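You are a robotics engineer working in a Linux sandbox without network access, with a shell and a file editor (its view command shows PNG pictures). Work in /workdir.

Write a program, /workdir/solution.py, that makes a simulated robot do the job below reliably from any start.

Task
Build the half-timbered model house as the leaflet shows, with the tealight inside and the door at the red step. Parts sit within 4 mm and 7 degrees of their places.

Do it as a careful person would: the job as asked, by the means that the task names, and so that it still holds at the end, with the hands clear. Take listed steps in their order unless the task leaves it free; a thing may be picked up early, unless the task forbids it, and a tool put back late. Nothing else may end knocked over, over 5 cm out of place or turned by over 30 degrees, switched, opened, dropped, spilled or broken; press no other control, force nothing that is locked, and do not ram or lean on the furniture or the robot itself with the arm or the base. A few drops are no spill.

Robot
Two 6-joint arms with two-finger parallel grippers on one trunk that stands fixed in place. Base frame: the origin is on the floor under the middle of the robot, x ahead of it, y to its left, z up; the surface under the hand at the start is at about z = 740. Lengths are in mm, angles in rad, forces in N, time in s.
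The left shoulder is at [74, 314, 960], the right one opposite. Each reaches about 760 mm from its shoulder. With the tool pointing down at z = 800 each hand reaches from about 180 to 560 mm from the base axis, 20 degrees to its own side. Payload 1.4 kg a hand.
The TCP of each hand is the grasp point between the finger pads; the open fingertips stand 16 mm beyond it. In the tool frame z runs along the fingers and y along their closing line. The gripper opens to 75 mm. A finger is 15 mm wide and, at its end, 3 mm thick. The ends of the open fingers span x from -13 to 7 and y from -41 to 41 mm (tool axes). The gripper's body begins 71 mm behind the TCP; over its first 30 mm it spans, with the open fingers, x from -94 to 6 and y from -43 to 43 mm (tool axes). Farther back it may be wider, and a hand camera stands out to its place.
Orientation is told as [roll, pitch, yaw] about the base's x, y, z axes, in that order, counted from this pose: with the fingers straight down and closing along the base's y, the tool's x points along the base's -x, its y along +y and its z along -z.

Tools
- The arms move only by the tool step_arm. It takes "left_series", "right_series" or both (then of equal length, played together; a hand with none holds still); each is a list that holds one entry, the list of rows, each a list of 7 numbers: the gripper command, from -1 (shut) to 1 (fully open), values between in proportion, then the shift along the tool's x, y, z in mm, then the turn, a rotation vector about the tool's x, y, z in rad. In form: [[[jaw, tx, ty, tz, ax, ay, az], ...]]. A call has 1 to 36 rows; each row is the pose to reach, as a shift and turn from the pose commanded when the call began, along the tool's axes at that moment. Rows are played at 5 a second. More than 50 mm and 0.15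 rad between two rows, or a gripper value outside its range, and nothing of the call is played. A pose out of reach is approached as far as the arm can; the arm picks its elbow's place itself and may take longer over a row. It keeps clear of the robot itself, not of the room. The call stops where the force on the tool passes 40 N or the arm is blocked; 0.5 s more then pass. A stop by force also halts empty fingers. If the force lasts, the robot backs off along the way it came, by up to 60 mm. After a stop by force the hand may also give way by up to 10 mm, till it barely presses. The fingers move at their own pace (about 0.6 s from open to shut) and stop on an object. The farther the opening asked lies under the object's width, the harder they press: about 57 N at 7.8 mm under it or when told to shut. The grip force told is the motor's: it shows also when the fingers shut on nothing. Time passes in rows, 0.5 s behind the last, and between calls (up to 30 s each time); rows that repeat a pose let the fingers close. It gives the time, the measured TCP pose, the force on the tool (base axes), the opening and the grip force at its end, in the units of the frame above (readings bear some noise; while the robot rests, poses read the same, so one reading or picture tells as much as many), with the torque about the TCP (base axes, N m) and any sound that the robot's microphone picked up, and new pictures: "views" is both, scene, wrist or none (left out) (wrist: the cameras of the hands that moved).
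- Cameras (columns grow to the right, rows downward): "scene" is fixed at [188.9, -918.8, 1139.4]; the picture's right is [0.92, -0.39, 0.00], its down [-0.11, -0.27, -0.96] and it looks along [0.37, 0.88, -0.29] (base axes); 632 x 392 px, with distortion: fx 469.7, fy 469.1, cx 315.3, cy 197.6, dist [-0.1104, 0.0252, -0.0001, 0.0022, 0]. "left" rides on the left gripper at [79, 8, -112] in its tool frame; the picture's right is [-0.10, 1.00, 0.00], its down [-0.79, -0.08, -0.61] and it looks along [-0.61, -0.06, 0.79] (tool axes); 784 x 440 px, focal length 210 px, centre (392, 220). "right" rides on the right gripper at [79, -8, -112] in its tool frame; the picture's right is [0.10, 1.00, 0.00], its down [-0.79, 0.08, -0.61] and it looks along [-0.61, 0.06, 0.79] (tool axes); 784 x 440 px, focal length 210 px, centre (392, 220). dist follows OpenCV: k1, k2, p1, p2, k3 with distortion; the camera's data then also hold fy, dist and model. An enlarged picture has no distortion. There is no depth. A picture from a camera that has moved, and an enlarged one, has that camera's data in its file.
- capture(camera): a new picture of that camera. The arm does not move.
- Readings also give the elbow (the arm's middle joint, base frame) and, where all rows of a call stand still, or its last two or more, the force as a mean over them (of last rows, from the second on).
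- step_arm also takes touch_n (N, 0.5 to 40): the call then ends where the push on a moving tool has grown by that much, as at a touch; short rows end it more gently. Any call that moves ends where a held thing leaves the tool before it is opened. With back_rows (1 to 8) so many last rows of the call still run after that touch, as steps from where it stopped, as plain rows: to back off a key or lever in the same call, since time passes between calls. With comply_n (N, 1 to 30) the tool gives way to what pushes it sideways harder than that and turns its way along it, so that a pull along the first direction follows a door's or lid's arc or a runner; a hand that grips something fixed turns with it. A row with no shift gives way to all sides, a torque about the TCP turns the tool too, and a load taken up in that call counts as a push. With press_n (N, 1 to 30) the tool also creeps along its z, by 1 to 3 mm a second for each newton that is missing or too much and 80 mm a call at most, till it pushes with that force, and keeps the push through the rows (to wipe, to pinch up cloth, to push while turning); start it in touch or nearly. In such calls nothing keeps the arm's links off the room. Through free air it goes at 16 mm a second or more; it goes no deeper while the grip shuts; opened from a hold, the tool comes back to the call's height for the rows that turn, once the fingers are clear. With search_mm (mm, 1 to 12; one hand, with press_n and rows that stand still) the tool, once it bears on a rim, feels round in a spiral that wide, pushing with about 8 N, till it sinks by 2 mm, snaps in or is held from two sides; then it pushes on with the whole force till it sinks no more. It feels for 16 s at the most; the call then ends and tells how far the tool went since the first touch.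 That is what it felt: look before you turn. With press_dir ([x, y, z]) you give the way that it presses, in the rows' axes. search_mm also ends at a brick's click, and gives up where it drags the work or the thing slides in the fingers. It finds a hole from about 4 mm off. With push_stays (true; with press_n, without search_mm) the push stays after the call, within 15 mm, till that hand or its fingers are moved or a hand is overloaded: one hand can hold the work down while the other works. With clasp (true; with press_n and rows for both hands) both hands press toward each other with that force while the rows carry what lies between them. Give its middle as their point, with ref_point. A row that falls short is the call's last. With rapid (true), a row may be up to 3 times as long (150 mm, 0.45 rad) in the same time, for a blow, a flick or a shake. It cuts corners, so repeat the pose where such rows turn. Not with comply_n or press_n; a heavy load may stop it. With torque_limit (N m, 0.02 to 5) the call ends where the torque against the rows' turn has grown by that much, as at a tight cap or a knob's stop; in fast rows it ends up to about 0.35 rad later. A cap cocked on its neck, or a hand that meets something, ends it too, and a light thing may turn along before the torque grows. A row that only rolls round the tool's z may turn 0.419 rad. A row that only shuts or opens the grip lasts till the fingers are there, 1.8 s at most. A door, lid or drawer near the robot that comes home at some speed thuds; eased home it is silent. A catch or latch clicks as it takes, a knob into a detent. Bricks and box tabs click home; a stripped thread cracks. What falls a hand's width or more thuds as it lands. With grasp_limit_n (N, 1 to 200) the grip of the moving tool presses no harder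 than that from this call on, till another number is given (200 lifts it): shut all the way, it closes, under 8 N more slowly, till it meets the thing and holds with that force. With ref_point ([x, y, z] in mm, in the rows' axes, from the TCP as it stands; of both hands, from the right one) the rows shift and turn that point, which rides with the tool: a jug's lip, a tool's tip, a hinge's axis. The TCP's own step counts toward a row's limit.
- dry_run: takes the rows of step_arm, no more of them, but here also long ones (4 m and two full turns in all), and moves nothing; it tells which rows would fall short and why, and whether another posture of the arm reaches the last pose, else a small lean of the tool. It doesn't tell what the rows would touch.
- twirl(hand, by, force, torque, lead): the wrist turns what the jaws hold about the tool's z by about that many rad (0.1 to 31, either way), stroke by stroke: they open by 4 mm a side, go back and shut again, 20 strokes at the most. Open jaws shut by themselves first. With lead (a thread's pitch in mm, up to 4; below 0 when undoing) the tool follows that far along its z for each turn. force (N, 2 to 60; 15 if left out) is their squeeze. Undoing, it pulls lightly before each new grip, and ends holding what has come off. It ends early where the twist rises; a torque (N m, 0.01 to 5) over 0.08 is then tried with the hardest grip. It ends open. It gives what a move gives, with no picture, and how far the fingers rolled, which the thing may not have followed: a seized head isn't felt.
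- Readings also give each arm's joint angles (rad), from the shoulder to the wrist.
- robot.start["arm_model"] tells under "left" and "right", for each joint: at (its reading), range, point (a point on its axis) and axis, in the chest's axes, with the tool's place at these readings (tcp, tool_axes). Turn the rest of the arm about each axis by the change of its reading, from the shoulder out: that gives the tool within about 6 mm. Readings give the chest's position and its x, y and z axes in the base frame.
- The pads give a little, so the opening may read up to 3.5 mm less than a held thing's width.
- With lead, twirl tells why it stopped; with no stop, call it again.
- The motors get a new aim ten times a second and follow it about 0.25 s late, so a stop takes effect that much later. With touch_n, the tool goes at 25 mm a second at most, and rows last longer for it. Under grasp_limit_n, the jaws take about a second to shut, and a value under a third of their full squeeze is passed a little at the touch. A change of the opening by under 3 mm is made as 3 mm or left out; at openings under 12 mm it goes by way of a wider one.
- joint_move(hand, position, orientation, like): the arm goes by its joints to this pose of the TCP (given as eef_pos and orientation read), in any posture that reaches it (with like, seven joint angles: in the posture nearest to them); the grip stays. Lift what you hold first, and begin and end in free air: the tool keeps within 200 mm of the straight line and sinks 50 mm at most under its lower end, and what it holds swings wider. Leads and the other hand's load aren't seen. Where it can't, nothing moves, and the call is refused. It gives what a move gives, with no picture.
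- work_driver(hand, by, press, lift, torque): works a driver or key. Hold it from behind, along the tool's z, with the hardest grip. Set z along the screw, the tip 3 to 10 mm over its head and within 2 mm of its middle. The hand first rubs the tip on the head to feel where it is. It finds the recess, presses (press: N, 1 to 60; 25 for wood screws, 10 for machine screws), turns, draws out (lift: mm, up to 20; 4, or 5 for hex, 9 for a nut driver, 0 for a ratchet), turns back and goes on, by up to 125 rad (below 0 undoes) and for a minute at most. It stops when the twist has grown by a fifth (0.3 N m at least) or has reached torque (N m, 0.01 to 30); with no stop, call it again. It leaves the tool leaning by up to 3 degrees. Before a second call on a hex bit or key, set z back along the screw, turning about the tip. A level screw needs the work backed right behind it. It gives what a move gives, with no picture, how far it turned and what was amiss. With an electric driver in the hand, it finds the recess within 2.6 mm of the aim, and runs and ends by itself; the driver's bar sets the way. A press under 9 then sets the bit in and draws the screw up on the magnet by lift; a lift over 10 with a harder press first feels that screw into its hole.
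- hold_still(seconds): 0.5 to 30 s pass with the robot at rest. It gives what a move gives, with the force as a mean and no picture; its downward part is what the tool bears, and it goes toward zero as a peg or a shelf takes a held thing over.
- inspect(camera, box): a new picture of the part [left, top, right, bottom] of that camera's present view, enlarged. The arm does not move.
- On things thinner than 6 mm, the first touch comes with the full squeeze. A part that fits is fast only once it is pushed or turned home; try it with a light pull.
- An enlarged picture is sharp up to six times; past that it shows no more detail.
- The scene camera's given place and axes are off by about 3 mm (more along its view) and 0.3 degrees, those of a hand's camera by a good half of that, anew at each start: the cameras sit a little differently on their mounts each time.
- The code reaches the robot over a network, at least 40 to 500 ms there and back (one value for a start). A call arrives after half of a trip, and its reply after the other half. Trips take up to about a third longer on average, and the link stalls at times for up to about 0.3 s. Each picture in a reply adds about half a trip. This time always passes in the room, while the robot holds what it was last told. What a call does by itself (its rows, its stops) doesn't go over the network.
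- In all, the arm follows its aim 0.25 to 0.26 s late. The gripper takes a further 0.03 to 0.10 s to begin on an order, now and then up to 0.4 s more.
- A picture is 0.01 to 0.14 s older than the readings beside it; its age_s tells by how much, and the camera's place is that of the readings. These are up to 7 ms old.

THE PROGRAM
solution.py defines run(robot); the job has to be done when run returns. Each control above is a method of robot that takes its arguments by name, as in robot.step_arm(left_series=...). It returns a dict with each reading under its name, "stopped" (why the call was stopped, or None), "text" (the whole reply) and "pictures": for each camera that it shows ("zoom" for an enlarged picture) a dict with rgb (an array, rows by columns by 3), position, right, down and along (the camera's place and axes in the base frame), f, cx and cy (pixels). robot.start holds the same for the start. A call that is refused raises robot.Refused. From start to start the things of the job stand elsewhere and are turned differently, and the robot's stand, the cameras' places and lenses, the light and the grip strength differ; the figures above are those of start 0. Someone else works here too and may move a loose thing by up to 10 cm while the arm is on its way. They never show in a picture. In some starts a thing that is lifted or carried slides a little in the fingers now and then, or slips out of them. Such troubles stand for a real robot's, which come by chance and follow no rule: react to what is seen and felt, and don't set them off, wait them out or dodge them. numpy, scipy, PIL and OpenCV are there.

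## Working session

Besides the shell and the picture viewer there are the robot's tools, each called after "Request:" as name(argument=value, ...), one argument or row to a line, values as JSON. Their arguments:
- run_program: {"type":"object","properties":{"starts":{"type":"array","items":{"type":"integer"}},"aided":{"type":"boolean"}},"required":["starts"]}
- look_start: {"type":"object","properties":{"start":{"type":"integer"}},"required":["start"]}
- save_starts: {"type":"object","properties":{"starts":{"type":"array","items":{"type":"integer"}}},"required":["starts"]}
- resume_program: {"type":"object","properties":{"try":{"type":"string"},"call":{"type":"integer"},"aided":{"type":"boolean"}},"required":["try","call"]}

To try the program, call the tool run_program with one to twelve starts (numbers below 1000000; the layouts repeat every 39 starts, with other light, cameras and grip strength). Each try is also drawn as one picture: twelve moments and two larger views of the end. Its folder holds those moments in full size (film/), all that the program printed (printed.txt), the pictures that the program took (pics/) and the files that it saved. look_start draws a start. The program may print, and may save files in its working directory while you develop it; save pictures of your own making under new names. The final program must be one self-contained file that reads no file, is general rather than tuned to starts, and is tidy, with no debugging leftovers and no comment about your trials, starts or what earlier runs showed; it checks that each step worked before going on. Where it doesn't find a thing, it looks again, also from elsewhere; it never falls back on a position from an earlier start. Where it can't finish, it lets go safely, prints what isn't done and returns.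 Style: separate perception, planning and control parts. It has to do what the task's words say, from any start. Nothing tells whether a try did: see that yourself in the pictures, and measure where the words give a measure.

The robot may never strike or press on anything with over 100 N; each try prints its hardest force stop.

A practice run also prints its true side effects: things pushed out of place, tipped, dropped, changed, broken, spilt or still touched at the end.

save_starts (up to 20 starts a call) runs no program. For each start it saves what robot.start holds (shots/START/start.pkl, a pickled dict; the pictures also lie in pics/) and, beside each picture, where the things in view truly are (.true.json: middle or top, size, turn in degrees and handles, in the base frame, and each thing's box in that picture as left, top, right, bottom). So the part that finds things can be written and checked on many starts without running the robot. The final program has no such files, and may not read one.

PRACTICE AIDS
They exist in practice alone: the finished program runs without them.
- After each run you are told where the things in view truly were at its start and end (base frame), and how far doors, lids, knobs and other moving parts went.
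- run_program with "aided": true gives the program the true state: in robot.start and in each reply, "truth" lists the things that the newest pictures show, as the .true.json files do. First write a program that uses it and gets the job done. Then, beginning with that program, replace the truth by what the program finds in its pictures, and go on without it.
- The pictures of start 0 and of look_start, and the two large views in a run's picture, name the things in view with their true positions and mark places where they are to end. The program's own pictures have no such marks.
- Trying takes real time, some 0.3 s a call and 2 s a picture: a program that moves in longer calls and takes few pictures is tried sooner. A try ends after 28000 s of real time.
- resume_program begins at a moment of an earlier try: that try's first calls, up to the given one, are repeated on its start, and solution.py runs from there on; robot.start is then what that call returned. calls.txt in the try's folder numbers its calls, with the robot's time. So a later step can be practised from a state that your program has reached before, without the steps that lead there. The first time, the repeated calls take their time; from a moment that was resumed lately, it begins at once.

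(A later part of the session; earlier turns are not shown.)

```bash
cd /workdir && cat src/70_skills.py src/80_job.py dev/hook.py dev/lenient.py build.sh
```

```text
# ======================================================================
# Control: taking a part, setting it into its place, and checking both
# ======================================================================

SURVEY_POSES = [(-3 * DEG, 270, 1015), (25 * DEG, 370, 1105)]  # lean, reach and height of the tools
LOOSE_KINDS = (PLINTH, PANEL_RACK, POST_RACK, FRAME, ROOF, ROOF, GABLE, GABLE, RIDGE, CHIMNEY, TEALIGHT)
UNSEEN = pose((0, 0, -5000))
IN_RACK = spread(0.4, 0.4, 0.2, 1 * DEG, 1 * DEG, 2 * DEG)
SEATED = spread(0.4, 0.4, 0.15, 0.3 * DEG, 0.3 * DEG, 1.5 * DEG)
GENTLE_GRIP, FULL_GRIP = 15, 200
PLINTH_DRAG = 9.0


def sliding(thing, shift, turn):
    """The doubt that comes of sliding over the table, in the thing's axes."""
    axes = adjoint(pose(rotation=thing.pose[:3, :3].T))
    return axes @ spread(shift, shift, 0, 0, 0, turn) @ axes.T


def between_pads(thing, shift, turn, across=0.0, tilt=0.0):
    """The doubt that comes of sliding between the fingers, in the thing's axes."""
    axes = adjoint(inverse(thing.place) @ pose((0, 0, PAD)))
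    return axes @ spread(shift, across, shift, tilt, turn, tilt) @ axes.T


def corners_of(thing):
    return apply(thing.pose, thing.kind.hull.corners)


def base_of(thing):
    """The thing that stands on the table, with this one on it."""
    return thing if thing.support is None else base_of(thing.support)


def misplacement(thing, goal):
    """How far the middle of a thing lies from that of its goal, and how far it is turned."""
    middle = pose(thing.kind.shape.middle)
    distance, angle = min((gap(thing.pose @ middle, each.pose @ middle) for each in goal.variants(thing.kind)),
                          key=lambda each: each[1])
    if thing.kind is TEALIGHT:
        angle = np.arccos(min(1.0, thing.pose[:3, 2] @ goal.pose[:3, 2]))
    return distance, angle


class Builder:
    def __init__(self, robot):
        self.world = world = World()
        self.sight = Sight(world)
        self.arms = {hand: Arm(robot, world, hand) for hand in map(world.add_hand, ("left", "right"))}
        self.cameras = {hand: Camera(robot, world, hand) for hand in world.hands}
        self.planner = self.plinth = self.working = None
        for kind in LOOSE_KINDS:
            thing = world.add_thing(kind, None, UNSEEN, ON_TABLE)
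            for racked, place in RACKED.get(kind, ()):
                world.add_thing(racked, thing, place, IN_RACK)
        self.plinth = world.things[0]

    # ---- looking ----

    def survey(self):
        """Finds the kit on the table."""
        views = []
        for lean, reach, height in SURVEY_POSES:
            for hand, arm in self.arms.items():
                tool = pose(arm_base(hand.side) * [1, 1, 0] + (reach, 0, height), rot_y(-lean) @ FINGERS_DOWN)
                arm.travel([hand.joints, joints_for(tool, hand.side)])
                views.append(self.cameras[hand].wide_view())
        for thing in self.world.things:
            if thing.support is None:
                self.sight.find(views, thing)
        self.planner = Planner(self.world, Ground(self.sight, views))
        self.planner.waiting = {hand: hand.joints for hand in self.world.hands}

    def other(self, hand):
        return self.world.hands[1 - self.world.hands.index(hand)]

    def locate(self, hand, thing):
        """Measures a thing that the hand is about to work on; searches around it where it has gone."""
        base = base_of(thing)
        points = corners_of(thing) if base is thing else np.vstack([corners_of(thing), corners_of(base)])
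        view = self.cameras[hand].view_of(points, 20)
        before = thing.pose
        if not self.sight.follow(view, base, sliding(base, 10, 7 * DEG)):
            self.search(base, [self.cameras[hand].wide_view()])
            raise Trouble(f"the {base.kind.name} wasn't in its place")
        if base is not thing and not self.sight.refine(view, thing):
            raise Trouble(f"the {thing.kind.name} isn't in its place")
        if gap(before, thing.pose)[0] > 12 or gap(before, thing.pose)[1] > 10 * DEG:
            raise Trouble(f"the {base.kind.name} has been moved")

    def search(self, thing, views):
        """Looks for a thing near where it was, and then from elsewhere."""
        was = thing.pose[:3, 3]
        if self.sight.find(views, thing, lambda spots: np.linalg.norm(spots - was[:2], axis=1) < 150):
            return True
        return False

    def sight_work(self, hand, thing, goal, close):
        """Measures a held part against the place where it goes, with both cameras."""
        foot = thing.kind.hull.corners[thing.kind.hull.corners[:, 2] < 20]
        points = np.vstack([apply(thing.pose, foot if close else thing.kind.hull.corners),
                            apply(goal.pose @ pose((0, 0, goal.depth)), foot)])
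        if goal.support is not None and not close:
            points = np.vstack([points, corners_of(goal.support)])
        found = []
        for each in (hand, self.other(hand)):
            if each is not hand and goal.support is not self.plinth:
                break
            view = self.cameras[each].view_of(points if each is hand else np.vstack([points, corners_of(self.plinth)]),
                                              35 if close and each is hand else 10)
            if goal.support is not None:
                if self.sight.follow(view, goal.support, sliding(goal.support, 8, 5 * DEG)) is False and each is hand:
                    raise Trouble(f"the {goal.support.kind.name} isn't in its place")
            found.append(self.sight.follow(view, thing, between_pads(thing, 4, 8 * DEG)))
        if not any(found):
            raise Trouble(f"the {thing.kind.name} doesn't show in the hand")

    # ---- moving ----

    def held(self, hand):
        return next(iter(self.world.riders(hand)), None)

    def go_to(self, hand, joints, opening=None):
        movers = hand_bodies(hand.opening) + ([] if opening is None else hand_bodies(opening)[:2])
        movers += [(thing.kind.hull, thing.place) for thing in self.world.riders(hand)]
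        room = self.planner.room(hand, other_joints=self.other(hand).joints)
        corners, _ = room.route(hand.joints, joints, cover_of(movers))
        self.arms[hand].travel(corners, opening)

    def make_way(self, hand):
        """Sends the other hand to wait and watch."""
        other = self.other(hand)
        if np.abs(other.joints - self.planner.waiting[other]).max() > 0.1:
            self.go_to(other, self.planner.waiting[other], FULL_OPENING)
        self.working = hand

    def choose_waiting(self, house):
        for hand in self.world.hands:
            joints = waiting_joints(self.planner.room(hand), house)
            self.planner.waiting[hand] = self.planner.waiting[hand] if joints is None else joints

    def reach_for(self, hand, thing, station, approach):
        """Brings the open fingers around a thing."""
        arm = self.arms[hand]
        self.make_way(hand)
        self.go_to(hand, joints_for(shifted(thing.pose @ station, approach.corners[-1]), hand.side), approach.opening)
        self.locate(hand, thing)
        above = shifted(thing.pose @ station, approach.corners[-1])
        arm.glide(above, shifted(thing.pose @ station, unit(approach.corners[-1]) * 6))
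        self.locate(hand, thing)
        arm.settle(thing.pose @ station, within=2.0, tries=2)

    def slide(self, plan):
        """Draws the plinth toward its site, and looks where it has got to."""
        hand, arm, plinth = plan.hand, self.arms[plan.hand], self.plinth
        self.reach_for(hand, plinth, plan.station, plan.approach)
        arm.press([shifted(plinth.pose @ plan.station, -UP)] * 4, [-2 * UP] * 4)
        arm.set_jaw(0, grasp_limit_n=FULL_GRIP)
        if abs(hand.opening - RING_WIDTH) < 5:
            self.world.hand_over(plinth, hand)
            arm.haul(plan.path @ inverse(plinth.place), PLINTH_DRAG, 90, 3.0)
            arm.relax()
            place = flat_pose(*plinth.pose[:2, 3], TABLE_Z, yaw_of(plinth.pose))
            self.world.reset(plinth, None, place, sliding(plinth, 4, 4 * DEG) + spread(0, 0, 0.3, 0.1 * DEG, 0.1 * DEG, 0))
        arm.relax()
        arm.set_jaw(plan.approach.opening)
        arm.glide(shifted(hand.pose, 45 * UP))
        view = self.cameras[hand].wide_view()
        if not self.sight.follow(view, plinth, sliding(plinth, 6, 10 * DEG)):
            self.search(plinth, [view])

    def take(self, thing, taking):
        """Grips a part and lifts it into free air."""
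        hand, arm = taking.hand, self.arms[taking.hand]
        self.reach_for(hand, thing, taking.station, taking.approach)
        arm.set_jaw(0, grasp_limit_n=GENTLE_GRIP if thing.kind is TEALIGHT else FULL_GRIP)
        if not taking.width - 5.5 < hand.opening < taking.width + 3:
            arm.set_jaw(taking.approach.opening)
            arm.glide(shifted(hand.pose, taking.approach.corners[-1]))
            self.world.loosen(base_of(thing), sliding(base_of(thing), 4, 4 * DEG))
            raise Trouble(f"the fingers missed the {thing.kind.name}")
        if thing.support is not None:
            self.world.loosen(thing.support, sliding(thing.support, 1.0, 0.5 * DEG))
        self.world.hand_over(thing, hand)
        self.centre_in_hand(thing, taking)
        arm.glide(*(shifted(hand.pose, corner) for corner in taking.lift.corners))
        self.check_grip(hand, taking.width)

    def centre_in_hand(self, thing, taking):
        """The closing fingers have centred the part and set it square between them."""
        slack = gap(taking.grip, taking.station)[1] > 1e-3
        if slack:
            thing.place = inverse(taking.grip) @ taking.station @ thing.place
        self.world.loosen(thing, between_pads(thing, 2.5 if slack else 0.7, (4 if slack else 1) * DEG, 5, 5 * DEG))
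        information = np.linalg.inv(between_pads(thing, 300, 3, 0.3, 0.5 * DEG))
        self.world.absorb(thing, taking.hand, inverse(taking.grip), information)

    def check_grip(self, hand, width):
        if hand.opening < width - 5.5 or hand.opening < 1.0:
            raise Trouble("the part has left the fingers")

    def set_down(self, thing, setting, width):
        """Carries a held part to its goal and lets it go there."""
        hand, goal, arm = setting.hand, setting.goal, self.arms[setting.hand]
        self.go_to(hand, joints_for(shifted(goal.pose @ inverse(thing.place), setting.entry.corners[-1]), hand.side))
        self.check_grip(hand, width)
        self.sight_work(hand, thing, goal, False)
        if not self.insert(hand, thing, goal, setting.entry):
            raise Trouble(f"the {thing.kind.name} doesn't go into its place")
        arm.relax()
        arm.set_jaw(setting.retreat.opening)
        self.world.hand_over(thing, goal.support)
        arm.glide(shifted(hand.pose, setting.retreat.corners[-1]))
        self.confirm(hand, thing, goal)

    def insert(self, hand, thing, goal, entry):
        """Lowers a held part into its seat, dabbing until it finds the way in; tells whether it is home."""
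        arm, foot = self.arms[hand], (0, 0, thing.kind.hull.low[2])
        aside = np.zeros(3)  # what is added to x, y and yaw

        def tool_at(height):
            return goal.pose @ flat_pose(*aside[:2], height, aside[2]) @ inverse(thing.place)

        def offset():
            return inverse(goal.pose) @ thing.pose

        def press(heights, forces):
            arm.press([tool_at(height) for height in heights], np.outer(forces, -goal.pose[:3, 2]), apply(thing.place, foot))
            self.world.loosen(thing, between_pads(thing, 0.2, 0.3 * DEG))
            if goal.support is not None:
                self.world.loosen(goal.support, sliding(goal.support, 0.2, 0.1 * DEG))

        if goal.depth > 50:
            arm.settle(shifted(tool_at(0), entry.corners[-1]), apply(thing.place, foot), 1.5)
        arm.settle(tool_at(goal.depth + 2 * ENTRY_GAP), apply(thing.place, foot), tries=1)
        if goal.support is None:
            press(np.linspace(4, -1, 6), np.linspace(0, 1.5, 6))
            return True
        rng = np.random.default_rng(0)
        entered = max(goal.depth - 3.8, 2.0)
        for attempt in range(14):
            self.sight_work(hand, thing, goal, True)
            if attempt:
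                miss = np.r_[offset()[:2, 3], yaw_of(offset())]
                aside[:] = 0.8 * aside - 0.4 * miss.clip(-2, 2) + rng.normal(size=3) * (1, 1, 0.01) * min(0.1 * attempt, 0.8)
            press(goal.depth + np.array([3.5, 3.5, 3.5, 2.5, 1.5, 0.5, -0.5, -1.5, -2, -2, -2, -2]), [0] * 8 + [0.7, 1.4, 2, 2.5])
            while offset()[2, 3] <= entered:
                before = offset()[2, 3]
                aside[:] = 0
                press(np.linspace(before, max(before - 22, 0), 8), [2.0 if before > 22 else 4.0] * 8)
                if offset()[2, 3] < 2 and before < 22:
                    return True
                if offset()[2, 3] > before - 1:
                    break
        return False

    def confirm(self, hand, thing, goal):
        """Looks whether a part that was let go stands at its goal."""
        self.world.loosen(thing, spread([1.0] * 3, [1.5 * DEG] * 3))
        if goal.support is None:
            place = flat_pose(*thing.pose[:2, 3], goal.pose[2, 3], yaw_of(thing.pose))
            self.world.reset(thing, None, place, sliding(thing, 2, 2 * DEG) + spread(0, 0, 0.3, 0.1 * DEG, 0.1 * DEG, 0))
            return
        found = []
        for each in (hand, self.other(hand)) if goal.final else (hand,):
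            view = self.cameras[each].view_of(np.vstack([corners_of(thing), corners_of(goal.support)]))
            self.sight.follow(view, goal.support, sliding(goal.support, 8, 5 * DEG))
            found.append(self.sight.follow(view, thing, spread([3] * 3, [5 * DEG] * 3)))
        distance, angle = misplacement(thing, goal)
        if not any(found) or distance > 2.8 or angle > 6 * DEG:
            raise Trouble(f"the {thing.kind.name} stands {distance:.1f} mm and {angle / DEG:.0f} degrees off")
        self.world.absorb(thing, goal.support, goal.place, np.linalg.inv(SEATED))
        thing.built = goal.final
# ======================================================================
# The job
# ======================================================================


def build_parts(builder, kind, places):
    """Builds in all parts of one kind; gives the number that are left."""
    goals = [Goal(builder.plinth, place, kind.depth, True) for place in places]
    for _ in range(2 * len(goals) + 3):
        if not goals:
            break
        things = [thing for thing in builder.world.things if thing.kind is kind and not thing.built]
        thing, goal, transfer = builder.planner.next_transfer(things, goals)
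        if transfer is None:
            break
        try:
            builder.take(thing, transfer.taking)
            builder.set_down(thing, transfer.setting, transfer.taking.width)
        except Trouble as trouble:
            print(trouble)
            if builder.held(transfer.taking.hand):
                break
        if thing.built:
            goals.remove(goal)
    return len(goals)


def run(robot):
    cv2.setNumThreads(1)
    builder = Builder(robot)
    builder.survey()
    for _ in range(4):
        plan = plan_slide(builder.planner, builder.plinth, LEAFLET)
        builder.choose_waiting(builder.plinth.pose if plan is None else plan.path[-1])
        if plan is None:
            break
        try:
            builder.slide(plan)
        except Trouble as trouble:
            print(trouble)
    for step in LEAFLET:
        for kind in dict.fromkeys(kind for kind, _ in step):
            if build_parts(builder, kind, [place for each, place in step if each is kind]):
                print(f"Not done: the {kind.name}, and all that follows it.")
                return
# ---------------- development only: logging ----------------
import pickle as _pickle, time as _time, traceback as _tb, os as _os, builtins as _bi
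class _P(_pickle.Pickler):
    def persistent_id(s,o): return o.name if isinstance(o,Kind) else '#'+o.__name__ if isinstance(o,type) and o.__module__==Kind.__module__ else None
class _Dev: t=0.0; n=0; pics=0; calls=[]; builder=None; out=None; snap=True; truth=None; said=[]
def _tr(*a):
    _Dev.out.write(f'{_Dev.t:6.1f} c{_Dev.n:<4d}'+' '.join(str(x) for x in a)+'\n'); _Dev.out.flush()
def print(*a): _tr('PRINT',*a); _Dev.said.append(f'{_Dev.t:.0f}s '+' '.join(map(str,a)))
def _v(x,d=1): return '['+' '.join(f'{a:.{d}f}' for a in x)+']'
def _tw(T): t=pose_twist(T); return _v(t[:3])+_v(t[3:]/DEG)
def _f(p): return '(%.0f,%.0f,%.0f y%.0f)'%(*p[:3,3],yaw_of(p)/DEG)
class _Proxy:
    def __init__(s,r): s._r=r; s.start=r.start; s.Refused=r.Refused
    def __getattr__(s,name):
        def call(**k):
            try: r=getattr(s._r,name)(**k)
            except s.Refused as e: _tr('REFUSED',name,e); raise
            _Dev.n+=1; _Dev.t=r.get('time_s',_Dev.t)
            if r.get('truth'): _Dev.truth=r['truth']
            if r.get('stopped'): _tr('STOPPED',r['stopped'])
            snd=[l for l in r.get('text','').split('\n') if 'sound' in l.lower() or 'heard' in l.lower()]
            if snd: _tr('SOUND',snd)
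            if name=='inspect': _Dev.last=r['pictures']['zoom']
            _Dev.calls.append(dict(n=_Dev.n,name=name,args=k,reply={a:b for a,b in r.items() if a!='pictures'}))
            return r
        return call
def _wrap(cls,name,before=None,after=None):
    f=getattr(cls,name)
    def g(*a,**k):
        if before: before(*a,**k)
        r=f(*a,**k)
        if after: after(r,*a,**k)
        return r
    setattr(cls,name,g)
def _snap(v,c,box):
    _Dev.pics+=1
    if _Dev.snap:
        _os.makedirs('snap',exist_ok=True); d=dict(_Dev.last); d['rgb']=cv2.imencode('.png',d['rgb'],[cv2.IMWRITE_PNG_COMPRESSION,1])[1]
        with open(f'snap/{_Dev.n:04d}.pkl','wb') as f: _P(f).dump((c.world,c.hand.name,d,_Dev.truth))
    _tr('  view',c.hand.name,f'zoom {v.picture.f/210:.1f}')
_wrap(Camera,'view',after=_snap)
_wrap(Arm,'play',after=lambda r,a,*x,**k:_Dev.calls[-1].update(side=a.hand.name,command=joints_for(a.command,a.hand.side),read=a.hand.read_joints,true=a.hand.joints,sag=a.sag))
def _fit(fit,s,v,t,cov=None):
    if s.world.hands[0].tint is not None and _Dev.builder.planner is not None:
        _tr(f'    fit {t.kind.name} q{fit.quality:.2f} n{fit.count}',_tw(inverse(t.pose)@v.hand.camera.pose@fit.place),'' if cov is None else 'wide')
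_wrap(Sight,'fit',after=_fit)
_wrap(Arm,'settle',after=lambda r,a,tool,point=(0,0,0),*x,**k:_tr('  settle miss',_v(apply(a.hand.pose,point)-apply(tool,point)),_v(rot_log(a.hand.pose[:3,:3]@tool[:3,:3].T)/DEG),'sag',_v(a.sag)))
def _pressed(r,a,tools,force,*x,**k):
    t=_Dev.builder.held(a.hand); rep=_Dev.calls[-1]['reply']
    _tr('  press',len(tools),_tw(inverse(_Dev.goal.pose)@t.pose) if t else '','F',rep[a.hand.name+'_force'],'w',a.hand.opening); _Dev.calls[-1]['press']=force
_wrap(Arm,'press',after=_pressed)
_wrap(Arm,'set_jaw',after=lambda r,a,o,**k:_tr('  jaw',f'{o:.0f} ->',a.hand.opening,'grip',_Dev.calls[-1]['reply'].get(a.hand.name+'_grasp_force')))
_wrap(Arm,'glide',after=lambda r,a,*t,**k:_tr('  glide miss',_v(a.hand.pose[:3,3]-t[-1][:3,3]),'w',a.hand.opening))
_wrap(Arm,'travel',after=lambda r,a,c,*x,**k:_tr('  travel',a.hand.name,len(c),_v(a.hand.pose[:3,3],0),'w',a.hand.opening))
_wrap(Room,'route',after=lambda r,*a:r[1]>0 and _tr('  ROUTE DIP',r[1]))
_wrap(Builder,'__init__',after=lambda r,b,robot:setattr(_Dev,'builder',b))
def _surveyed(r,b):
    _tr('SURVEY',*[t.kind.name[:6]+_f(t.pose) for t in b.world.things if t.support is None])
    g=b.planner.ground; o,g.outlooks=g.outlooks,None
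    with open('world.pkl','wb') as f: _P(f).dump((b.world,g))
    g.outlooks=o
_wrap(Builder,'survey',after=_surveyed)
_wrap(Builder,'slide',before=lambda b,p:_tr('SLIDE',p.hand.name,_f(p.path[0]),_f(p.path[-1])),after=lambda r,b,p:_tr('SLID',_f(b.plinth.pose)))
_wrap(Builder,'take',before=lambda b,t,k:_tr('TAKE',t.kind.name,k.hand.name,_f(t.pose),f'cost {k.cost:.1f} lean {np.arccos(-(t.pose@k.station)[2,2])/DEG:.0f} slack {gap(k.grip,k.station)[1]/DEG:.0f}','grip',_v(apply(k.grip,(0,0,PAD))),f'cpu {_time.process_time():.0f}'))
def _set(b,t,s,*a): _Dev.goal=s.goal; _tr('SET',t.kind.name,_f(s.goal.pose),f'cost {s.cost:.1f}','' if s.goal.final else 'REST')
_wrap(Builder,'set_down',before=_set)
_wrap(Builder,'sight_work',after=lambda r,b,h,t,g,*a:_tr('  work',_tw(inverse(g.pose)@t.pose),'sd',_v(np.sqrt(np.diag(b.world.doubt(t,g.support)))*[1,1,1,57,57,57],2)))
_wrap(Builder,'confirm',after=lambda r,b,h,t,g:_tr('DONE',t.kind.name,_tw(inverse(g.pose)@t.pose)))
_run=run
def run(robot):
    _Dev.out=open('trace.txt','w')
    try: _run(_Proxy(robot))
    except Exception: _tr(_tb.format_exc()); _Dev.said.append(_tb.format_exc()[-400:])
    finally:
        _pickle.dump(_Dev.calls,open('calls.pkl','wb'))
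        b=_Dev.builder; _tr('END'); _bi.print(f'built {sum(t.built for t in b.world.things)} t {_Dev.t:.0f} pics {_Dev.pics} cpu {_time.process_time():.0f}',' | '.join(_Dev.said)[-600:])
_confirm=Builder.confirm
def _c(b,hand,thing,goal):
    try: _confirm(b,hand,thing,goal)
    except Trouble as t:
        _tr('CONFIRM FAILED',t,_tw(inverse(goal.pose)@thing.pose)); _Dev.said.append(f'{_Dev.t:.0f}s '+str(t)[4:])
        if misplacement(thing,goal)[0]>9: raise
        b.world.reset(thing,goal.support,goal.place,SEATED); thing.built=goal.final
Builder.confirm=_c
#!/bin/bash
# ./build.sh [extra dev files...]  -> solution.py
cd /workdir; : > solution.py; first=1
for f in src/*.py "$@"; do [ $first = 1 ] || printf '\n\n' >> solution.py; first=0; cat $f >> solution.py; done
python3 -m py_compile solution.py
```

```bash
cd /workdir && ls runs cache && (time timeout 550 python3 dev/mock.py 13) 2>&1 | tail -8
```

```text
cache:
w0.pkl
w1.pkl
w10.pkl
w11.pkl
w12.pkl
w13.pkl
w14.pkl
w15.pkl
w2.pkl
w3.pkl
w4.pkl
w5.pkl
w6.pkl
w7.pkl
w8.pkl
w9.pkl

runs:
002_start1
004_start0
005_start0
006_start0
007_start0
008_start0
009_start0
009_start1
009_start2
010_start0
010_start1
010_start10
010_start11
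010_start2
010_start3
010_start4
010_start5
010_start6
010_start7
010_start8
010_start9
011_start0
011_start5
012_start12
012_start13
012_start14
012_start15
012_start16
012_start17
012_start18
012_start19
013_start12
013_start13
013_start14
013_start15
014_start14
014_start15
built 18 t 743 pics 165 cpu 98 743s the roof half stands 4.7 mm and 7 degrees off | 743s Not done: the roof half, and all that follows it.
truly on plinth: 19

real	1m38.332s
user	1m37.851s
sys	0m0.412s
```

```bash
cd /workdir && ./build.sh dev/hook.py dev/lenient.py
```

```text
(no output)
```

Request:
run_program(
  starts=[16,17,18,19,20,21,22,23,24,25],
  aided=true,
)

```text
start 16: the program ran to its end; ended at 55 s after 25 calls; force stops 0; side effects: none; picture: runs/015_start16/film.png
truly, at the start (base frame, mm): house plinth middle [379.0, -117.0, 754.0], turned -164.0 degrees; electric tealight middle [590.0, -27.0, 756.0], turned 16.0 degrees; corner post middle [315.0, 381.0, 803.0], turned -4.0 degrees; corner post middle [367.0, 377.0, 803.0], turned -94.0 degrees; corner post middle [419.0, 373.0, 803.0], turned -4.0 degrees; corner post middle [311.0, 329.0, 803.0], turned -94.0 degrees; wall post middle [363.0, 325.0, 797.0], turned -4.0 degrees; wall post middle [415.0, 321.0, 797.0], turned -94.0 degrees; door panel middle [445.0, 195.0, 783.0], turned -91.0 degrees; window panel middle [443.0, 87.0, 783.0], turned -91.0 degrees; plaster panel middle [491.0, 194.0, 783.0], turned -91.0 degrees; plaster panel middle [489.0, 86.0, 783.0], turned -91.0 degrees; brick panel middle [537.0, 194.0, 783.0], turned -91.0 degrees; brick panel middle [535.0, 86.0, 783.0], turned -91.0 degrees; timber frame middle [311.0, -338.0, 747.0], turned 15.0 degrees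; house gable middle [358.0, -457.0, 777.0], turned -87.0 degrees
truly, at the end (base frame, mm): house plinth middle [328.0, -20.0, 754.0], turned 166.0 degrees; electric tealight middle [590.0, -27.0, 756.0], turned 16.0 degrees; corner post middle [315.0, 381.0, 803.0], turned -4.0 degrees; corner post middle [367.0, 377.0, 803.0], turned -94.0 degrees; corner post middle [419.0, 373.0, 803.0], turned -4.0 degrees; corner post middle [311.0, 329.0, 803.0], turned -94.0 degrees; wall post middle [363.0, 325.0, 797.0], turned -4.0 degrees; wall post middle [415.0, 321.0, 797.0], turned -94.0 degrees; door panel middle [445.0, 195.0, 783.0], turned -91.0 degrees; window panel middle [443.0, 87.0, 783.0], turned -91.0 degrees; plaster panel middle [491.0, 194.0, 783.0], turned -91.0 degrees; plaster panel middle [489.0, 86.0, 783.0], turned -91.0 degrees; brick panel middle [537.0, 194.0, 783.0], turned -91.0 degrees; brick panel middle [535.0, 86.0, 783.0], turned -91.0 degrees; timber frame middle [311.0, -338.0, 747.0], turned 15.0 degrees; house gable middle [358.0, -457.0, 777.0], turned -87.0 degrees
built 0 t 54 pics 8 cpu 10 44s the right arm stopped: stopped in row 4 (right hand): the held thing left the tool; the commanded pose is now the measured one | 54s the tealight wasn't in its place | 54s Not done: the tealight, and all that follows it.

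start 17: the program ran to its end; ended at 65 s after 30 calls; force stops 0; side effects: house light is still touched; picture: runs/015_start17/film.png
truly, at the start (base frame, mm): house plinth middle [423.0, -5.0, 754.0], turned 99.0 degrees; electric tealight middle [618.0, 141.0, 756.0], turned -159.0 degrees; corner post middle [309.0, 435.0, 803.0], turned 36.0 degrees; corner post middle [351.0, 465.0, 803.0], turned -54.0 degrees; corner post middle [394.0, 495.0, 803.0], turned 36.0 degrees; corner post middle [339.0, 393.0, 803.0], turned -54.0 degrees; wall post middle [381.0, 423.0, 797.0], turned 36.0 degrees; wall post middle [424.0, 453.0, 797.0], turned -54.0 degrees; door panel middle [423.0, 296.0, 783.0], turned -90.0 degrees; window panel middle [422.0, 188.0, 783.0], turned -90.0 degrees; plaster panel middle [469.0, 296.0, 783.0], turned -90.0 degrees; plaster panel middle [468.0, 188.0, 783.0], turned -90.0 degrees; brick panel middle [515.0, 295.0, 783.0], turned -90.0 degrees; brick panel middle [514.0, 187.0, 783.0], turned -90.0 degrees; timber frame middle [372.0, -288.0, 747.0], turned 32.0 degrees; house gable middle [595.0, -403.0, 777.0], turned -65.0 degrees
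truly, at the end (base frame, mm): house plinth middle [381.0, 21.0, 754.0], turned 126.0 degrees; electric tealight middle [285.0, -110.0, 823.0], turned 132.0 degrees; corner post middle [309.0, 435.0, 803.0], turned 36.0 degrees; corner post middle [351.0, 465.0, 803.0], turned -54.0 degrees; corner post middle [394.0, 495.0, 803.0], turned 36.0 degrees; corner post middle [339.0, 393.0, 803.0], turned -54.0 degrees; wall post middle [381.0, 423.0, 797.0], turned 36.0 degrees; wall post middle [424.0, 453.0, 797.0], turned -54.0 degrees; door panel middle [423.0, 296.0, 783.0], turned -90.0 degrees; window panel middle [422.0, 188.0, 783.0], turned -90.0 degrees; plaster panel middle [469.0, 296.0, 783.0], turned -90.0 degrees; plaster panel middle [468.0, 188.0, 783.0], turned -90.0 degrees; brick panel middle [515.0, 295.0, 783.0], turned -90.0 degrees; brick panel middle [514.0, 187.0, 783.0], turned -90.0 degrees; timber frame middle [372.0, -288.0, 747.0], turned 32.0 degrees; house gable middle [595.0, -403.0, 777.0], turned -65.0 degrees
built 0 t 64 pics 8 cpu 10 39s the right arm stopped: stopped in row 34 (right hand): the held thing left the tool; the commanded pose is now the measured one | 64s the left arm stopped: out of reach | 64s Not done: the tealight, and all that follows it.

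start 18: the program ran to its end; ended at 864 s after 491 calls; force stops 0; side effects: house ridge is still touched; picture: runs/015_start18/film.png
truly, at the start (base frame, mm): house plinth middle [470.0, 110.0, 754.0], turned -90.0 degrees; electric tealight middle [605.0, 379.0, 756.0], turned -160.0 degrees; corner post middle [333.0, 560.0, 803.0], turned 8.0 degrees; corner post middle [384.0, 567.0, 803.0], turned -82.0 degrees; corner post middle [436.0, 574.0, 803.0], turned 8.0 degrees; corner post middle [340.0, 508.0, 803.0], turned -82.0 degrees; wall post middle [391.0, 515.0, 797.0], turned 8.0 degrees; wall post middle [443.0, 522.0, 797.0], turned -82.0 degrees; door panel middle [428.0, 407.0, 783.0], turned -84.0 degrees; window panel middle [441.0, 299.0, 783.0], turned -84.0 degrees; plaster panel middle [474.0, 412.0, 783.0], turned -84.0 degrees; plaster panel middle [486.0, 304.0, 783.0], turned -84.0 degrees; brick panel middle [520.0, 417.0, 783.0], turned -84.0 degrees; brick panel middle [532.0, 309.0, 783.0], turned -84.0 degrees; timber frame middle [318.0, -203.0, 747.0], turned 174.0 degrees; house gable middle [494.0, -371.0, 777.0], turned 120.0 degrees
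truly, at the end (base frame, mm): house plinth middle [446.0, 95.0, 754.0], turned -90.0 degrees; corner post middle [401.0, 171.0, 810.0], turned -90.0 degrees; corner post middle [491.0, 20.0, 810.0], turned 90.0 degrees; corner post middle [401.0, 21.0, 810.0], turned 0.0 degrees; corner post middle [491.0, 171.0, 810.0], turned 180.0 degrees; wall post middle [401.0, 95.0, 804.0], turned -90.0 degrees; wall post middle [491.0, 95.0, 804.0], turned -90.0 degrees; door panel middle [401.0, 133.0, 803.0], turned 90.0 degrees; window panel middle [401.0, 58.0, 803.0], turned -90.0 degrees; plaster panel middle [491.0, 58.0, 803.0], turned 89.0 degrees; brick panel middle [446.0, 21.0, 803.0], turned 180.0 degrees; timber frame middle [447.0, 95.0, 849.0], turned -90.0 degrees; house gable middle [447.0, 21.0, 894.0], turned 90.0 degrees; house gable middle [446.0, 171.0, 894.0], turned -90.0 degrees; ridge beam middle [448.0, 95.0, 945.0], turned -90.0 degrees; roof half middle [533.0, -137.0, 761.0], turned -113.0 degrees
built 16 t 864 pics 195 cpu 120 45s the tealight wasn't in its place | 624s door panel stands 3.2 mm and 1 degrees off | 864s the ridge beam doesn't go into its place | 864s Not done: the ridge beam, and all that follows it.

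start 19: the program ran to its end; ended at 569 s after 307 calls; force stops 0; side effects: none; picture: runs/015_start19/film.png
truly, at the start (base frame, mm): house plinth middle [314.0, -34.0, 754.0], turned 19.0 degrees; electric tealight middle [644.0, 47.0, 756.0], turned -7.0 degrees; corner post middle [406.0, 392.0, 803.0], turned 1.0 degrees; corner post middle [458.0, 393.0, 803.0], turned -89.0 degrees; corner post middle [510.0, 394.0, 803.0], turned 1.0 degrees; corner post middle [407.0, 340.0, 803.0], turned -89.0 degrees; wall post middle [459.0, 341.0, 797.0], turned 1.0 degrees; wall post middle [511.0, 342.0, 797.0], turned -89.0 degrees; door panel middle [401.0, 242.0, 783.0], turned -84.0 degrees; window panel middle [413.0, 134.0, 783.0], turned -84.0 degrees; plaster panel middle [446.0, 247.0, 783.0], turned -84.0 degrees; plaster panel middle [458.0, 139.0, 783.0], turned -84.0 degrees; brick panel middle [492.0, 252.0, 783.0], turned -84.0 degrees; brick panel middle [504.0, 144.0, 783.0], turned -84.0 degrees; timber frame middle [434.0, -282.0, 747.0], turned -106.0 degrees; house gable middle [429.0, -429.0, 777.0], turned -80.0 degrees
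truly, at the end (base frame, mm): house plinth middle [332.0, -33.0, 754.0], turned -7.0 degrees; electric tealight middle [333.0, -33.0, 780.0], turned -74.0 degrees; corner post middle [263.0, 22.0, 810.0], turned -97.0 degrees; corner post middle [401.0, -87.0, 810.0], turned 83.0 degrees; corner post middle [252.0, -67.0, 810.0], turned -8.0 degrees; corner post middle [412.0, 3.0, 810.0], turned 171.0 degrees; wall post middle [327.0, -77.0, 804.0], turned -7.0 degrees; wall post middle [338.0, 13.0, 804.0], turned -7.0 degrees; door panel middle [400.0, 241.0, 783.0], turned -84.0 degrees; window panel middle [412.0, 134.0, 783.0], turned -84.0 degrees; plaster panel middle [300.0, 18.0, 803.0], turned -7.0 degrees; plaster panel middle [375.0, 8.0, 803.0], turned -7.0 degrees; brick panel middle [492.0, 252.0, 783.0], turned -84.0 degrees; brick panel middle [504.0, 144.0, 783.0], turned -84.0 degrees; timber frame middle [434.0, -282.0, 747.0], turned -106.0 degrees; house gable middle [429.0, -429.0, 777.0], turned -80.0 degrees
built 9 t 569 pics 111 cpu 61 545s the brick panel isn't in its place | 547s the brick panel isn't in its place | 552s the brick panel isn't in its place | 556s the brick panel isn't in its place | 562s the brick panel isn't in its place | 566s the brick panel isn't in its place | 569s the brick panel isn't in its place | 569s Not done: the brick panel, and all that follows it.

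start 20: the program ran to its end; ended at 46 s after 25 calls; force stops 0; side effects: none; picture: runs/015_start20/film.png
truly, at the start (base frame, mm): house plinth middle [501.0, -80.0, 754.0], turned -92.0 degrees; electric tealight middle [643.0, -66.0, 756.0], turned 4.0 degrees; corner post middle [401.0, 366.0, 803.0], turned 20.0 degrees; corner post middle [450.0, 384.0, 803.0], turned -70.0 degrees; corner post middle [499.0, 401.0, 803.0], turned 20.0 degrees; corner post middle [419.0, 317.0, 803.0], turned -70.0 degrees; wall post middle [468.0, 335.0, 797.0], turned 20.0 degrees; wall post middle [517.0, 353.0, 797.0], turned -70.0 degrees; door panel middle [496.0, 199.0, 783.0], turned -82.0 degrees; window panel middle [511.0, 92.0, 783.0], turned -82.0 degrees; plaster panel middle [541.0, 205.0, 783.0], turned -82.0 degrees; plaster panel middle [557.0, 98.0, 783.0], turned -82.0 degrees; brick panel middle [587.0, 212.0, 783.0], turned -82.0 degrees; brick panel middle [602.0, 105.0, 783.0], turned -82.0 degrees; timber frame middle [360.0, -278.0, 747.0], turned -167.0 degrees; house gable middle [487.0, -429.0, 777.0], turned -100.0 degrees
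truly, at the end (base frame, mm): house plinth middle [488.0, -67.0, 754.0], turned -90.0 degrees; electric tealight middle [643.0, -66.0, 756.0], turned 4.0 degrees; corner post middle [401.0, 366.0, 803.0], turned 20.0 degrees; corner post middle [450.0, 384.0, 803.0], turned -70.0 degrees; corner post middle [499.0, 401.0, 803.0], turned 20.0 degrees; corner post middle [419.0, 317.0, 803.0], turned -70.0 degrees; wall post middle [468.0, 335.0, 797.0], turned 20.0 degrees; wall post middle [517.0, 353.0, 797.0], turned -70.0 degrees; door panel middle [496.0, 199.0, 783.0], turned -82.0 degrees; window panel middle [511.0, 92.0, 783.0], turned -82.0 degrees; plaster panel middle [541.0, 205.0, 783.0], turned -82.0 degrees; plaster panel middle [557.0, 98.0, 783.0], turned -82.0 degrees; brick panel middle [587.0, 212.0, 783.0], turned -82.0 degrees; brick panel middle [602.0, 105.0, 783.0], turned -82.0 degrees; timber frame middle [360.0, -278.0, 747.0], turned -167.0 degrees; house gable middle [487.0, -429.0, 777.0], turned -100.0 degrees
built 0 t 46 pics 8 cpu 9 36s the right arm stopped: stopped in row 10 (right hand): the held thing left the tool; the commanded pose is now the measured one | 46s the tealight wasn't in its place | 46s Not done: the tealight, and all that follows it.

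start 21: the program ran to its end; ended at 139 s after 67 calls; force stops 0; side effects: house post is still touched; picture: runs/015_start21/film.png
truly, at the start (base frame, mm): house plinth middle [260.0, 88.0, 754.0], turned -99.0 degrees; electric tealight middle [661.0, 159.0, 756.0], turned -66.0 degrees; corner post middle [322.0, 521.0, 803.0], turned -24.0 degrees; corner post middle [370.0, 500.0, 803.0], turned -114.0 degrees; corner post middle [418.0, 479.0, 803.0], turned -24.0 degrees; corner post middle [301.0, 473.0, 803.0], turned -114.0 degrees; wall post middle [349.0, 452.0, 797.0], turned -24.0 degrees; wall post middle [397.0, 431.0, 797.0], turned -114.0 degrees; door panel middle [402.0, 313.0, 783.0], turned -89.0 degrees; window panel middle [404.0, 205.0, 783.0], turned -89.0 degrees; plaster panel middle [448.0, 314.0, 783.0], turned -89.0 degrees; plaster panel middle [450.0, 206.0, 783.0], turned -89.0 degrees; brick panel middle [494.0, 315.0, 783.0], turned -89.0 degrees; brick panel middle [496.0, 207.0, 783.0], turned -89.0 degrees; timber frame middle [343.0, -152.0, 747.0], turned -113.0 degrees; house gable middle [379.0, -324.0, 777.0], turned -116.0 degrees
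truly, at the end (base frame, mm): house plinth middle [260.0, 88.0, 754.0], turned -99.0 degrees; electric tealight middle [259.0, 89.0, 780.0], turned 151.0 degrees; corner post middle [322.0, 520.0, 803.0], turned -24.0 degrees; corner post middle [370.0, 500.0, 803.0], turned -114.0 degrees; corner post middle [203.0, 21.0, 827.0], turned -10.0 degrees; corner post middle [293.0, 7.0, 810.0], turned 83.0 degrees; wall post middle [349.0, 452.0, 797.0], turned -24.0 degrees; wall post middle [397.0, 431.0, 797.0], turned -114.0 degrees; door panel middle [402.0, 313.0, 783.0], turned -89.0 degrees; window panel middle [404.0, 205.0, 783.0], turned -89.0 degrees; plaster panel middle [448.0, 314.0, 783.0], turned -89.0 degrees; plaster panel middle [450.0, 206.0, 783.0], turned -89.0 degrees; brick panel middle [494.0, 315.0, 783.0], turned -89.0 degrees; brick panel middle [496.0, 207.0, 783.0], turned -89.0 degrees; timber frame middle [343.0, -152.0, 747.0], turned -113.0 degrees; house gable middle [379.0, -324.0, 777.0], turned -116.0 degrees
built 2 t 138 pics 25 cpu 15 138s the plinth isn't in its place | 138s Not done: the corner post, and all that follows it.

start 22: the program ran to its end; ended at 899 s after 473 calls; force stops 0; side effects: house roof is still touched; picture: runs/015_start22/film.png
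truly, at the start (base frame, mm): house plinth middle [369.0, -99.0, 754.0], turned -35.0 degrees; electric tealight middle [703.0, 69.0, 756.0], turned -132.0 degrees; corner post middle [319.0, 389.0, 803.0], turned -21.0 degrees; corner post middle [367.0, 370.0, 803.0], turned -111.0 degrees; corner post middle [416.0, 351.0, 803.0], turned -21.0 degrees; corner post middle [300.0, 340.0, 803.0], turned -111.0 degrees; wall post middle [349.0, 322.0, 797.0], turned -21.0 degrees; wall post middle [397.0, 303.0, 797.0], turned -111.0 degrees; door panel middle [388.0, 194.0, 783.0], turned -80.0 degrees; window panel middle [408.0, 88.0, 783.0], turned -80.0 degrees; plaster panel middle [434.0, 202.0, 783.0], turned -80.0 degrees; plaster panel middle [453.0, 96.0, 783.0], turned -80.0 degrees; brick panel middle [479.0, 211.0, 783.0], turned -80.0 degrees; brick panel middle [498.0, 104.0, 783.0], turned -80.0 degrees; timber frame middle [331.0, -378.0, 747.0], turned -68.0 degrees; house gable middle [606.0, -446.0, 777.0], turned 164.0 degrees
truly, at the end (base frame, mm): house plinth middle [310.0, -43.0, 754.0], turned -20.0 degrees; corner post middle [396.0, -26.0, 810.0], turned 161.0 degrees; corner post middle [365.0, -110.0, 810.0], turned 70.0 degrees; corner post middle [224.0, -59.0, 810.0], turned -20.0 degrees; corner post middle [255.0, 26.0, 810.0], turned -110.0 degrees; wall post middle [295.0, -85.0, 804.0], turned -20.0 degrees; wall post middle [325.0, 0.0, 804.0], turned 160.0 degrees; door panel middle [259.0, -72.0, 803.0], turned -20.0 degrees; window panel middle [330.0, -97.0, 803.0], turned 160.0 degrees; plaster panel middle [289.0, 13.0, 803.0], turned -20.0 degrees; plaster panel middle [360.0, -13.0, 803.0], turned -19.0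 degrees; brick panel middle [239.0, -16.0, 803.0], turned -110.0 degrees; brick panel middle [381.0, -68.0, 803.0], turned -110.0 degrees; timber frame middle [310.0, -42.0, 850.0], turned -21.0 degrees; house gable middle [239.0, -14.0, 895.0], turned 160.0 degrees; house gable middle [307.0, 54.0, 783.0], turned 123.0 degrees
built 17 t 898 pics 179 cpu 113 53s the tealight has been moved | 126s corner post stands 8.7 mm and 3 degrees off | 761s ridge beam stands 3.0 mm and 1 degrees off | 898s the roof half doesn't go into its place | 898s Not done: the roof half, and all that follows it.

start 23: the program ran to its end; ended at 289 s after 172 calls; force stops 0; side effects: none; picture: runs/015_start23/film.png
truly, at the start (base frame, mm): house plinth middle [462.0, 6.0, 754.0], turned -93.0 degrees; electric tealight middle [647.0, 64.0, 756.0], turned -61.0 degrees; corner post middle [356.0, 453.0, 803.0], turned 14.0 degrees; corner post middle [406.0, 466.0, 803.0], turned -76.0 degrees; corner post middle [457.0, 479.0, 803.0], turned 14.0 degrees; corner post middle [369.0, 403.0, 803.0], turned -76.0 degrees; wall post middle [419.0, 416.0, 797.0], turned 14.0 degrees; wall post middle [470.0, 429.0, 797.0], turned -76.0 degrees; door panel middle [442.0, 307.0, 783.0], turned -98.0 degrees; window panel middle [427.0, 200.0, 783.0], turned -98.0 degrees; plaster panel middle [487.0, 301.0, 783.0], turned -98.0 degrees; plaster panel middle [473.0, 194.0, 783.0], turned -98.0 degrees; brick panel middle [533.0, 295.0, 783.0], turned -98.0 degrees; brick panel middle [518.0, 188.0, 783.0], turned -98.0 degrees; timber frame middle [413.0, -254.0, 747.0], turned -77.0 degrees; house gable middle [627.0, -420.0, 777.0], turned 62.0 degrees
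truly, at the end (base frame, mm): house plinth middle [433.0, -11.0, 754.0], turned -99.0 degrees; electric tealight middle [433.0, -11.0, 780.0], turned -87.0 degrees; corner post middle [400.0, 70.0, 810.0], turned -99.0 degrees; corner post middle [466.0, -92.0, 810.0], turned 81.0 degrees; corner post middle [376.0, -78.0, 810.0], turned -8.0 degrees; corner post middle [489.0, 56.0, 810.0], turned 172.0 degrees; wall post middle [388.0, -4.0, 804.0], turned -99.0 degrees; wall post middle [477.0, -18.0, 804.0], turned -100.0 degrees; door panel middle [442.0, 307.0, 783.0], turned -98.0 degrees; window panel middle [427.0, 200.0, 783.0], turned -98.0 degrees; plaster panel middle [487.0, 301.0, 783.0], turned -98.0 degrees; plaster panel middle [473.0, 194.0, 783.0], turned -98.0 degrees; brick panel middle [533.0, 295.0, 783.0], turned -98.0 degrees; brick panel middle [518.0, 188.0, 783.0], turned -98.0 degrees; timber frame middle [413.0, -254.0, 747.0], turned -77.0 degrees; house gable middle [627.0, -420.0, 777.0], turned 62.0 degrees
built 7 t 288 pics 65 cpu 41 288s Not done: the plaster panel, and all that follows it.

start 24: the program ran to its end; ended at 44 s after 22 calls; force stops 0; side effects: none; picture: runs/015_start24/film.png
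truly, at the start (base frame, mm): house plinth middle [399.0, 154.0, 754.0], turned 177.0 degrees; electric tealight middle [630.0, 167.0, 756.0], turned 44.0 degrees; corner post middle [319.0, 576.0, 803.0], turned -11.0 degrees; corner post middle [370.0, 566.0, 803.0], turned -101.0 degrees; corner post middle [421.0, 557.0, 803.0], turned -11.0 degrees; corner post middle [309.0, 525.0, 803.0], turned -101.0 degrees; wall post middle [360.0, 515.0, 797.0], turned -11.0 degrees; wall post middle [411.0, 506.0, 797.0], turned -101.0 degrees; door panel middle [459.0, 410.0, 783.0], turned -91.0 degrees; window panel middle [456.0, 302.0, 783.0], turned -91.0 degrees; plaster panel middle [505.0, 409.0, 783.0], turned -91.0 degrees; plaster panel middle [502.0, 301.0, 783.0], turned -91.0 degrees; brick panel middle [551.0, 408.0, 783.0], turned -91.0 degrees; brick panel middle [548.0, 300.0, 783.0], turned -91.0 degrees; timber frame middle [342.0, -102.0, 747.0], turned -98.0 degrees; house gable middle [604.0, -378.0, 777.0], turned 14.0 degrees
truly, at the end (base frame, mm): house plinth middle [446.0, 128.0, 754.0], turned -179.0 degrees; electric tealight middle [630.0, 167.0, 756.0], turned 44.0 degrees; corner post middle [319.0, 576.0, 803.0], turned -11.0 degrees; corner post middle [370.0, 566.0, 803.0], turned -101.0 degrees; corner post middle [421.0, 557.0, 803.0], turned -11.0 degrees; corner post middle [309.0, 525.0, 803.0], turned -101.0 degrees; wall post middle [360.0, 515.0, 797.0], turned -11.0 degrees; wall post middle [411.0, 506.0, 797.0], turned -101.0 degrees; door panel middle [459.0, 410.0, 783.0], turned -91.0 degrees; window panel middle [456.0, 302.0, 783.0], turned -91.0 degrees; plaster panel middle [505.0, 409.0, 783.0], turned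 -91.0 degrees; plaster panel middle [502.0, 301.0, 783.0], turned -91.0 degrees; brick panel middle [551.0, 408.0, 783.0], turned -91.0 degrees; brick panel middle [548.0, 300.0, 783.0], turned -91.0 degrees; timber frame middle [342.0, -102.0, 747.0], turned -98.0 degrees; house gable middle [604.0, -378.0, 777.0], turned 14.0 degrees
built 0 t 44 pics 6 cpu 8 38s the left arm stopped: stopped in row 9 (left hand): the held thing left the tool; the commanded pose is now the measured one | 44s the left arm stopped: stopped in row 6 (left hand): the held thing left the tool; the commanded pose is now the measured one | 44s Not done: the tealight, and all that follows it.

start 25: the program ran to its end; ended at 88 s after 46 calls; force stops 0; side effects: house light is still touched; picture: runs/015_start25/film.png
truly, at the start (base frame, mm): house plinth middle [434.0, -9.0, 754.0], turned -177.0 degrees; electric tealight middle [663.0, 10.0, 756.0], turned 105.0 degrees; corner post middle [414.0, 447.0, 803.0], turned -20.0 degrees; corner post middle [463.0, 429.0, 803.0], turned -110.0 degrees; corner post middle [512.0, 411.0, 803.0], turned -20.0 degrees; corner post middle [396.0, 398.0, 803.0], turned -110.0 degrees; wall post middle [445.0, 380.0, 797.0], turned -20.0 degrees; wall post middle [494.0, 362.0, 797.0], turned -110.0 degrees; door panel middle [474.0, 266.0, 783.0], turned -92.0 degrees; window panel middle [470.0, 158.0, 783.0], turned -92.0 degrees; plaster panel middle [520.0, 264.0, 783.0], turned -92.0 degrees; plaster panel middle [516.0, 157.0, 783.0], turned -92.0 degrees; brick panel middle [566.0, 263.0, 783.0], turned -92.0 degrees; brick panel middle [562.0, 155.0, 783.0], turned -92.0 degrees; timber frame middle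 [437.0, -262.0, 747.0], turned 1.0 degrees; house gable middle [506.0, -592.0, 777.0], turned 106.0 degrees
truly, at the end (base frame, mm): house plinth middle [338.0, 73.0, 754.0], turned 140.0 degrees; electric tealight middle [235.0, 219.0, 885.0], turned -177.0 degrees; corner post middle [414.0, 447.0, 803.0], turned -20.0 degrees; corner post middle [463.0, 429.0, 803.0], turned -110.0 degrees; corner post middle [512.0, 411.0, 803.0], turned -20.0 degrees; corner post middle [396.0, 398.0, 803.0], turned -110.0 degrees; wall post middle [445.0, 380.0, 797.0], turned -20.0 degrees; wall post middle [494.0, 362.0, 797.0], turned -110.0 degrees; door panel middle [474.0, 266.0, 783.0], turned -92.0 degrees; window panel middle [470.0, 158.0, 783.0], turned -92.0 degrees; plaster panel middle [520.0, 264.0, 783.0], turned -92.0 degrees; plaster panel middle [516.0, 157.0, 783.0], turned -92.0 degrees; brick panel middle [566.0, 263.0, 783.0], turned -92.0 degrees; brick panel middle [562.0, 155.0, 783.0], turned -92.0 degrees; timber frame middle [437.0, -262.0, 747.0], turned 1.0 degrees; house gable middle [506.0, -592.0, 777.0], turned 106.0 degrees
built 0 t 88 pics 12 cpu 12 64s the left arm stopped: stopped in row 14 (left hand): the held thing left the tool; the commanded pose is now the measured one | 88s the plinth isn't in its place | 88s Not done: the tealight, and all that follows it.
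```

```bash
cd /workdir && for n in 16 17 18 19 20 21 22 23 24 25; do cp runs/015_start$n/world.pkl cache/w$n.pkl; done; du -sh runs; df -h . | tail -1; cut -c1-170 runs/015_start16/trace.txt | sed -n 9,60p
```

```text
1.6G	runs
/dev/vda        252G  3.3G   78G   5% /
  12.0 c10  SURVEY plinth(378,-118,740 y-165) panel (490,140,740 y-91) post r(365,351,740 y-5) timber(307,-338,740 y-166) roof h(618,-300,746 y-90) roof h(740,154,746 y-8
  12.0 c10  SLIDE right (378,-118,740 y-165) (302,42,740 y102)
  20.4 c11    travel left 2 [298 362 964] w 75.2
  25.0 c12    travel right 2 [378 -118 812] w 70.0
  25.0 c13    view right zoom 1.6
  25.0 c13      fit plinth q0.62 n812 [3.3 -8.1 0.5][-0.3 0.4 -0.1] 
  25.0 c13      fit plinth q0.62 n812 [3.3 -8.1 0.5][-0.3 0.5 -0.1] wide
  27.5 c14    glide miss [-1.4 -0.9 -0.2] w 70.0
  27.5 c15    view right zoom 1.5
  27.5 c15      fit plinth q0.61 n766 [0.4 -0.1 -0.2][-0.1 0.1 -0.2] 
  27.5 c15      fit plinth q0.61 n764 [0.4 -0.1 -0.2][-0.1 0.0 -0.2] wide
  30.9 c16    settle miss [-0.4 -1.0 0.1] [-0.4 0.0 -0.1] sag [0.1 0.2 -0.0]
  32.6 c17    press 4  F [-2.3, -1.2, 2.1] w 70.0
  34.0 c18    jaw 0 -> 45.6 grip 57.0
  44.1 c20  STOPPED stopped in row 4 (right hand): the held thing left the tool; the commanded pose is now the measured one
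  44.1 c20  PRINT the right arm stopped: stopped in row 4 (right hand): the held thing left the tool; the commanded pose is now the measured one
  44.1 c20  TAKE tealight right (584,-32,740 y72) cost 0.4 lean 30 slack 0 grip [0.0 0.0 16.0] cpu 10
  48.7 c21    travel left 2 [306 339 971] w 75.2
  53.8 c23    travel right 5 [579 -33 796] w 62.4
  53.8 c24    view right zoom 3.8
  53.8 c24      fit tealight q0.00 n0 [-0.0 0.0 0.0][0.0 0.0 0.0] 
  53.8 c25    view right zoom 1.6
  53.8 c25  PRINT the tealight wasn't in its place
  53.8 c25  PRINT Not done: the tealight, and all that follows it.
  53.8 c25  END
```

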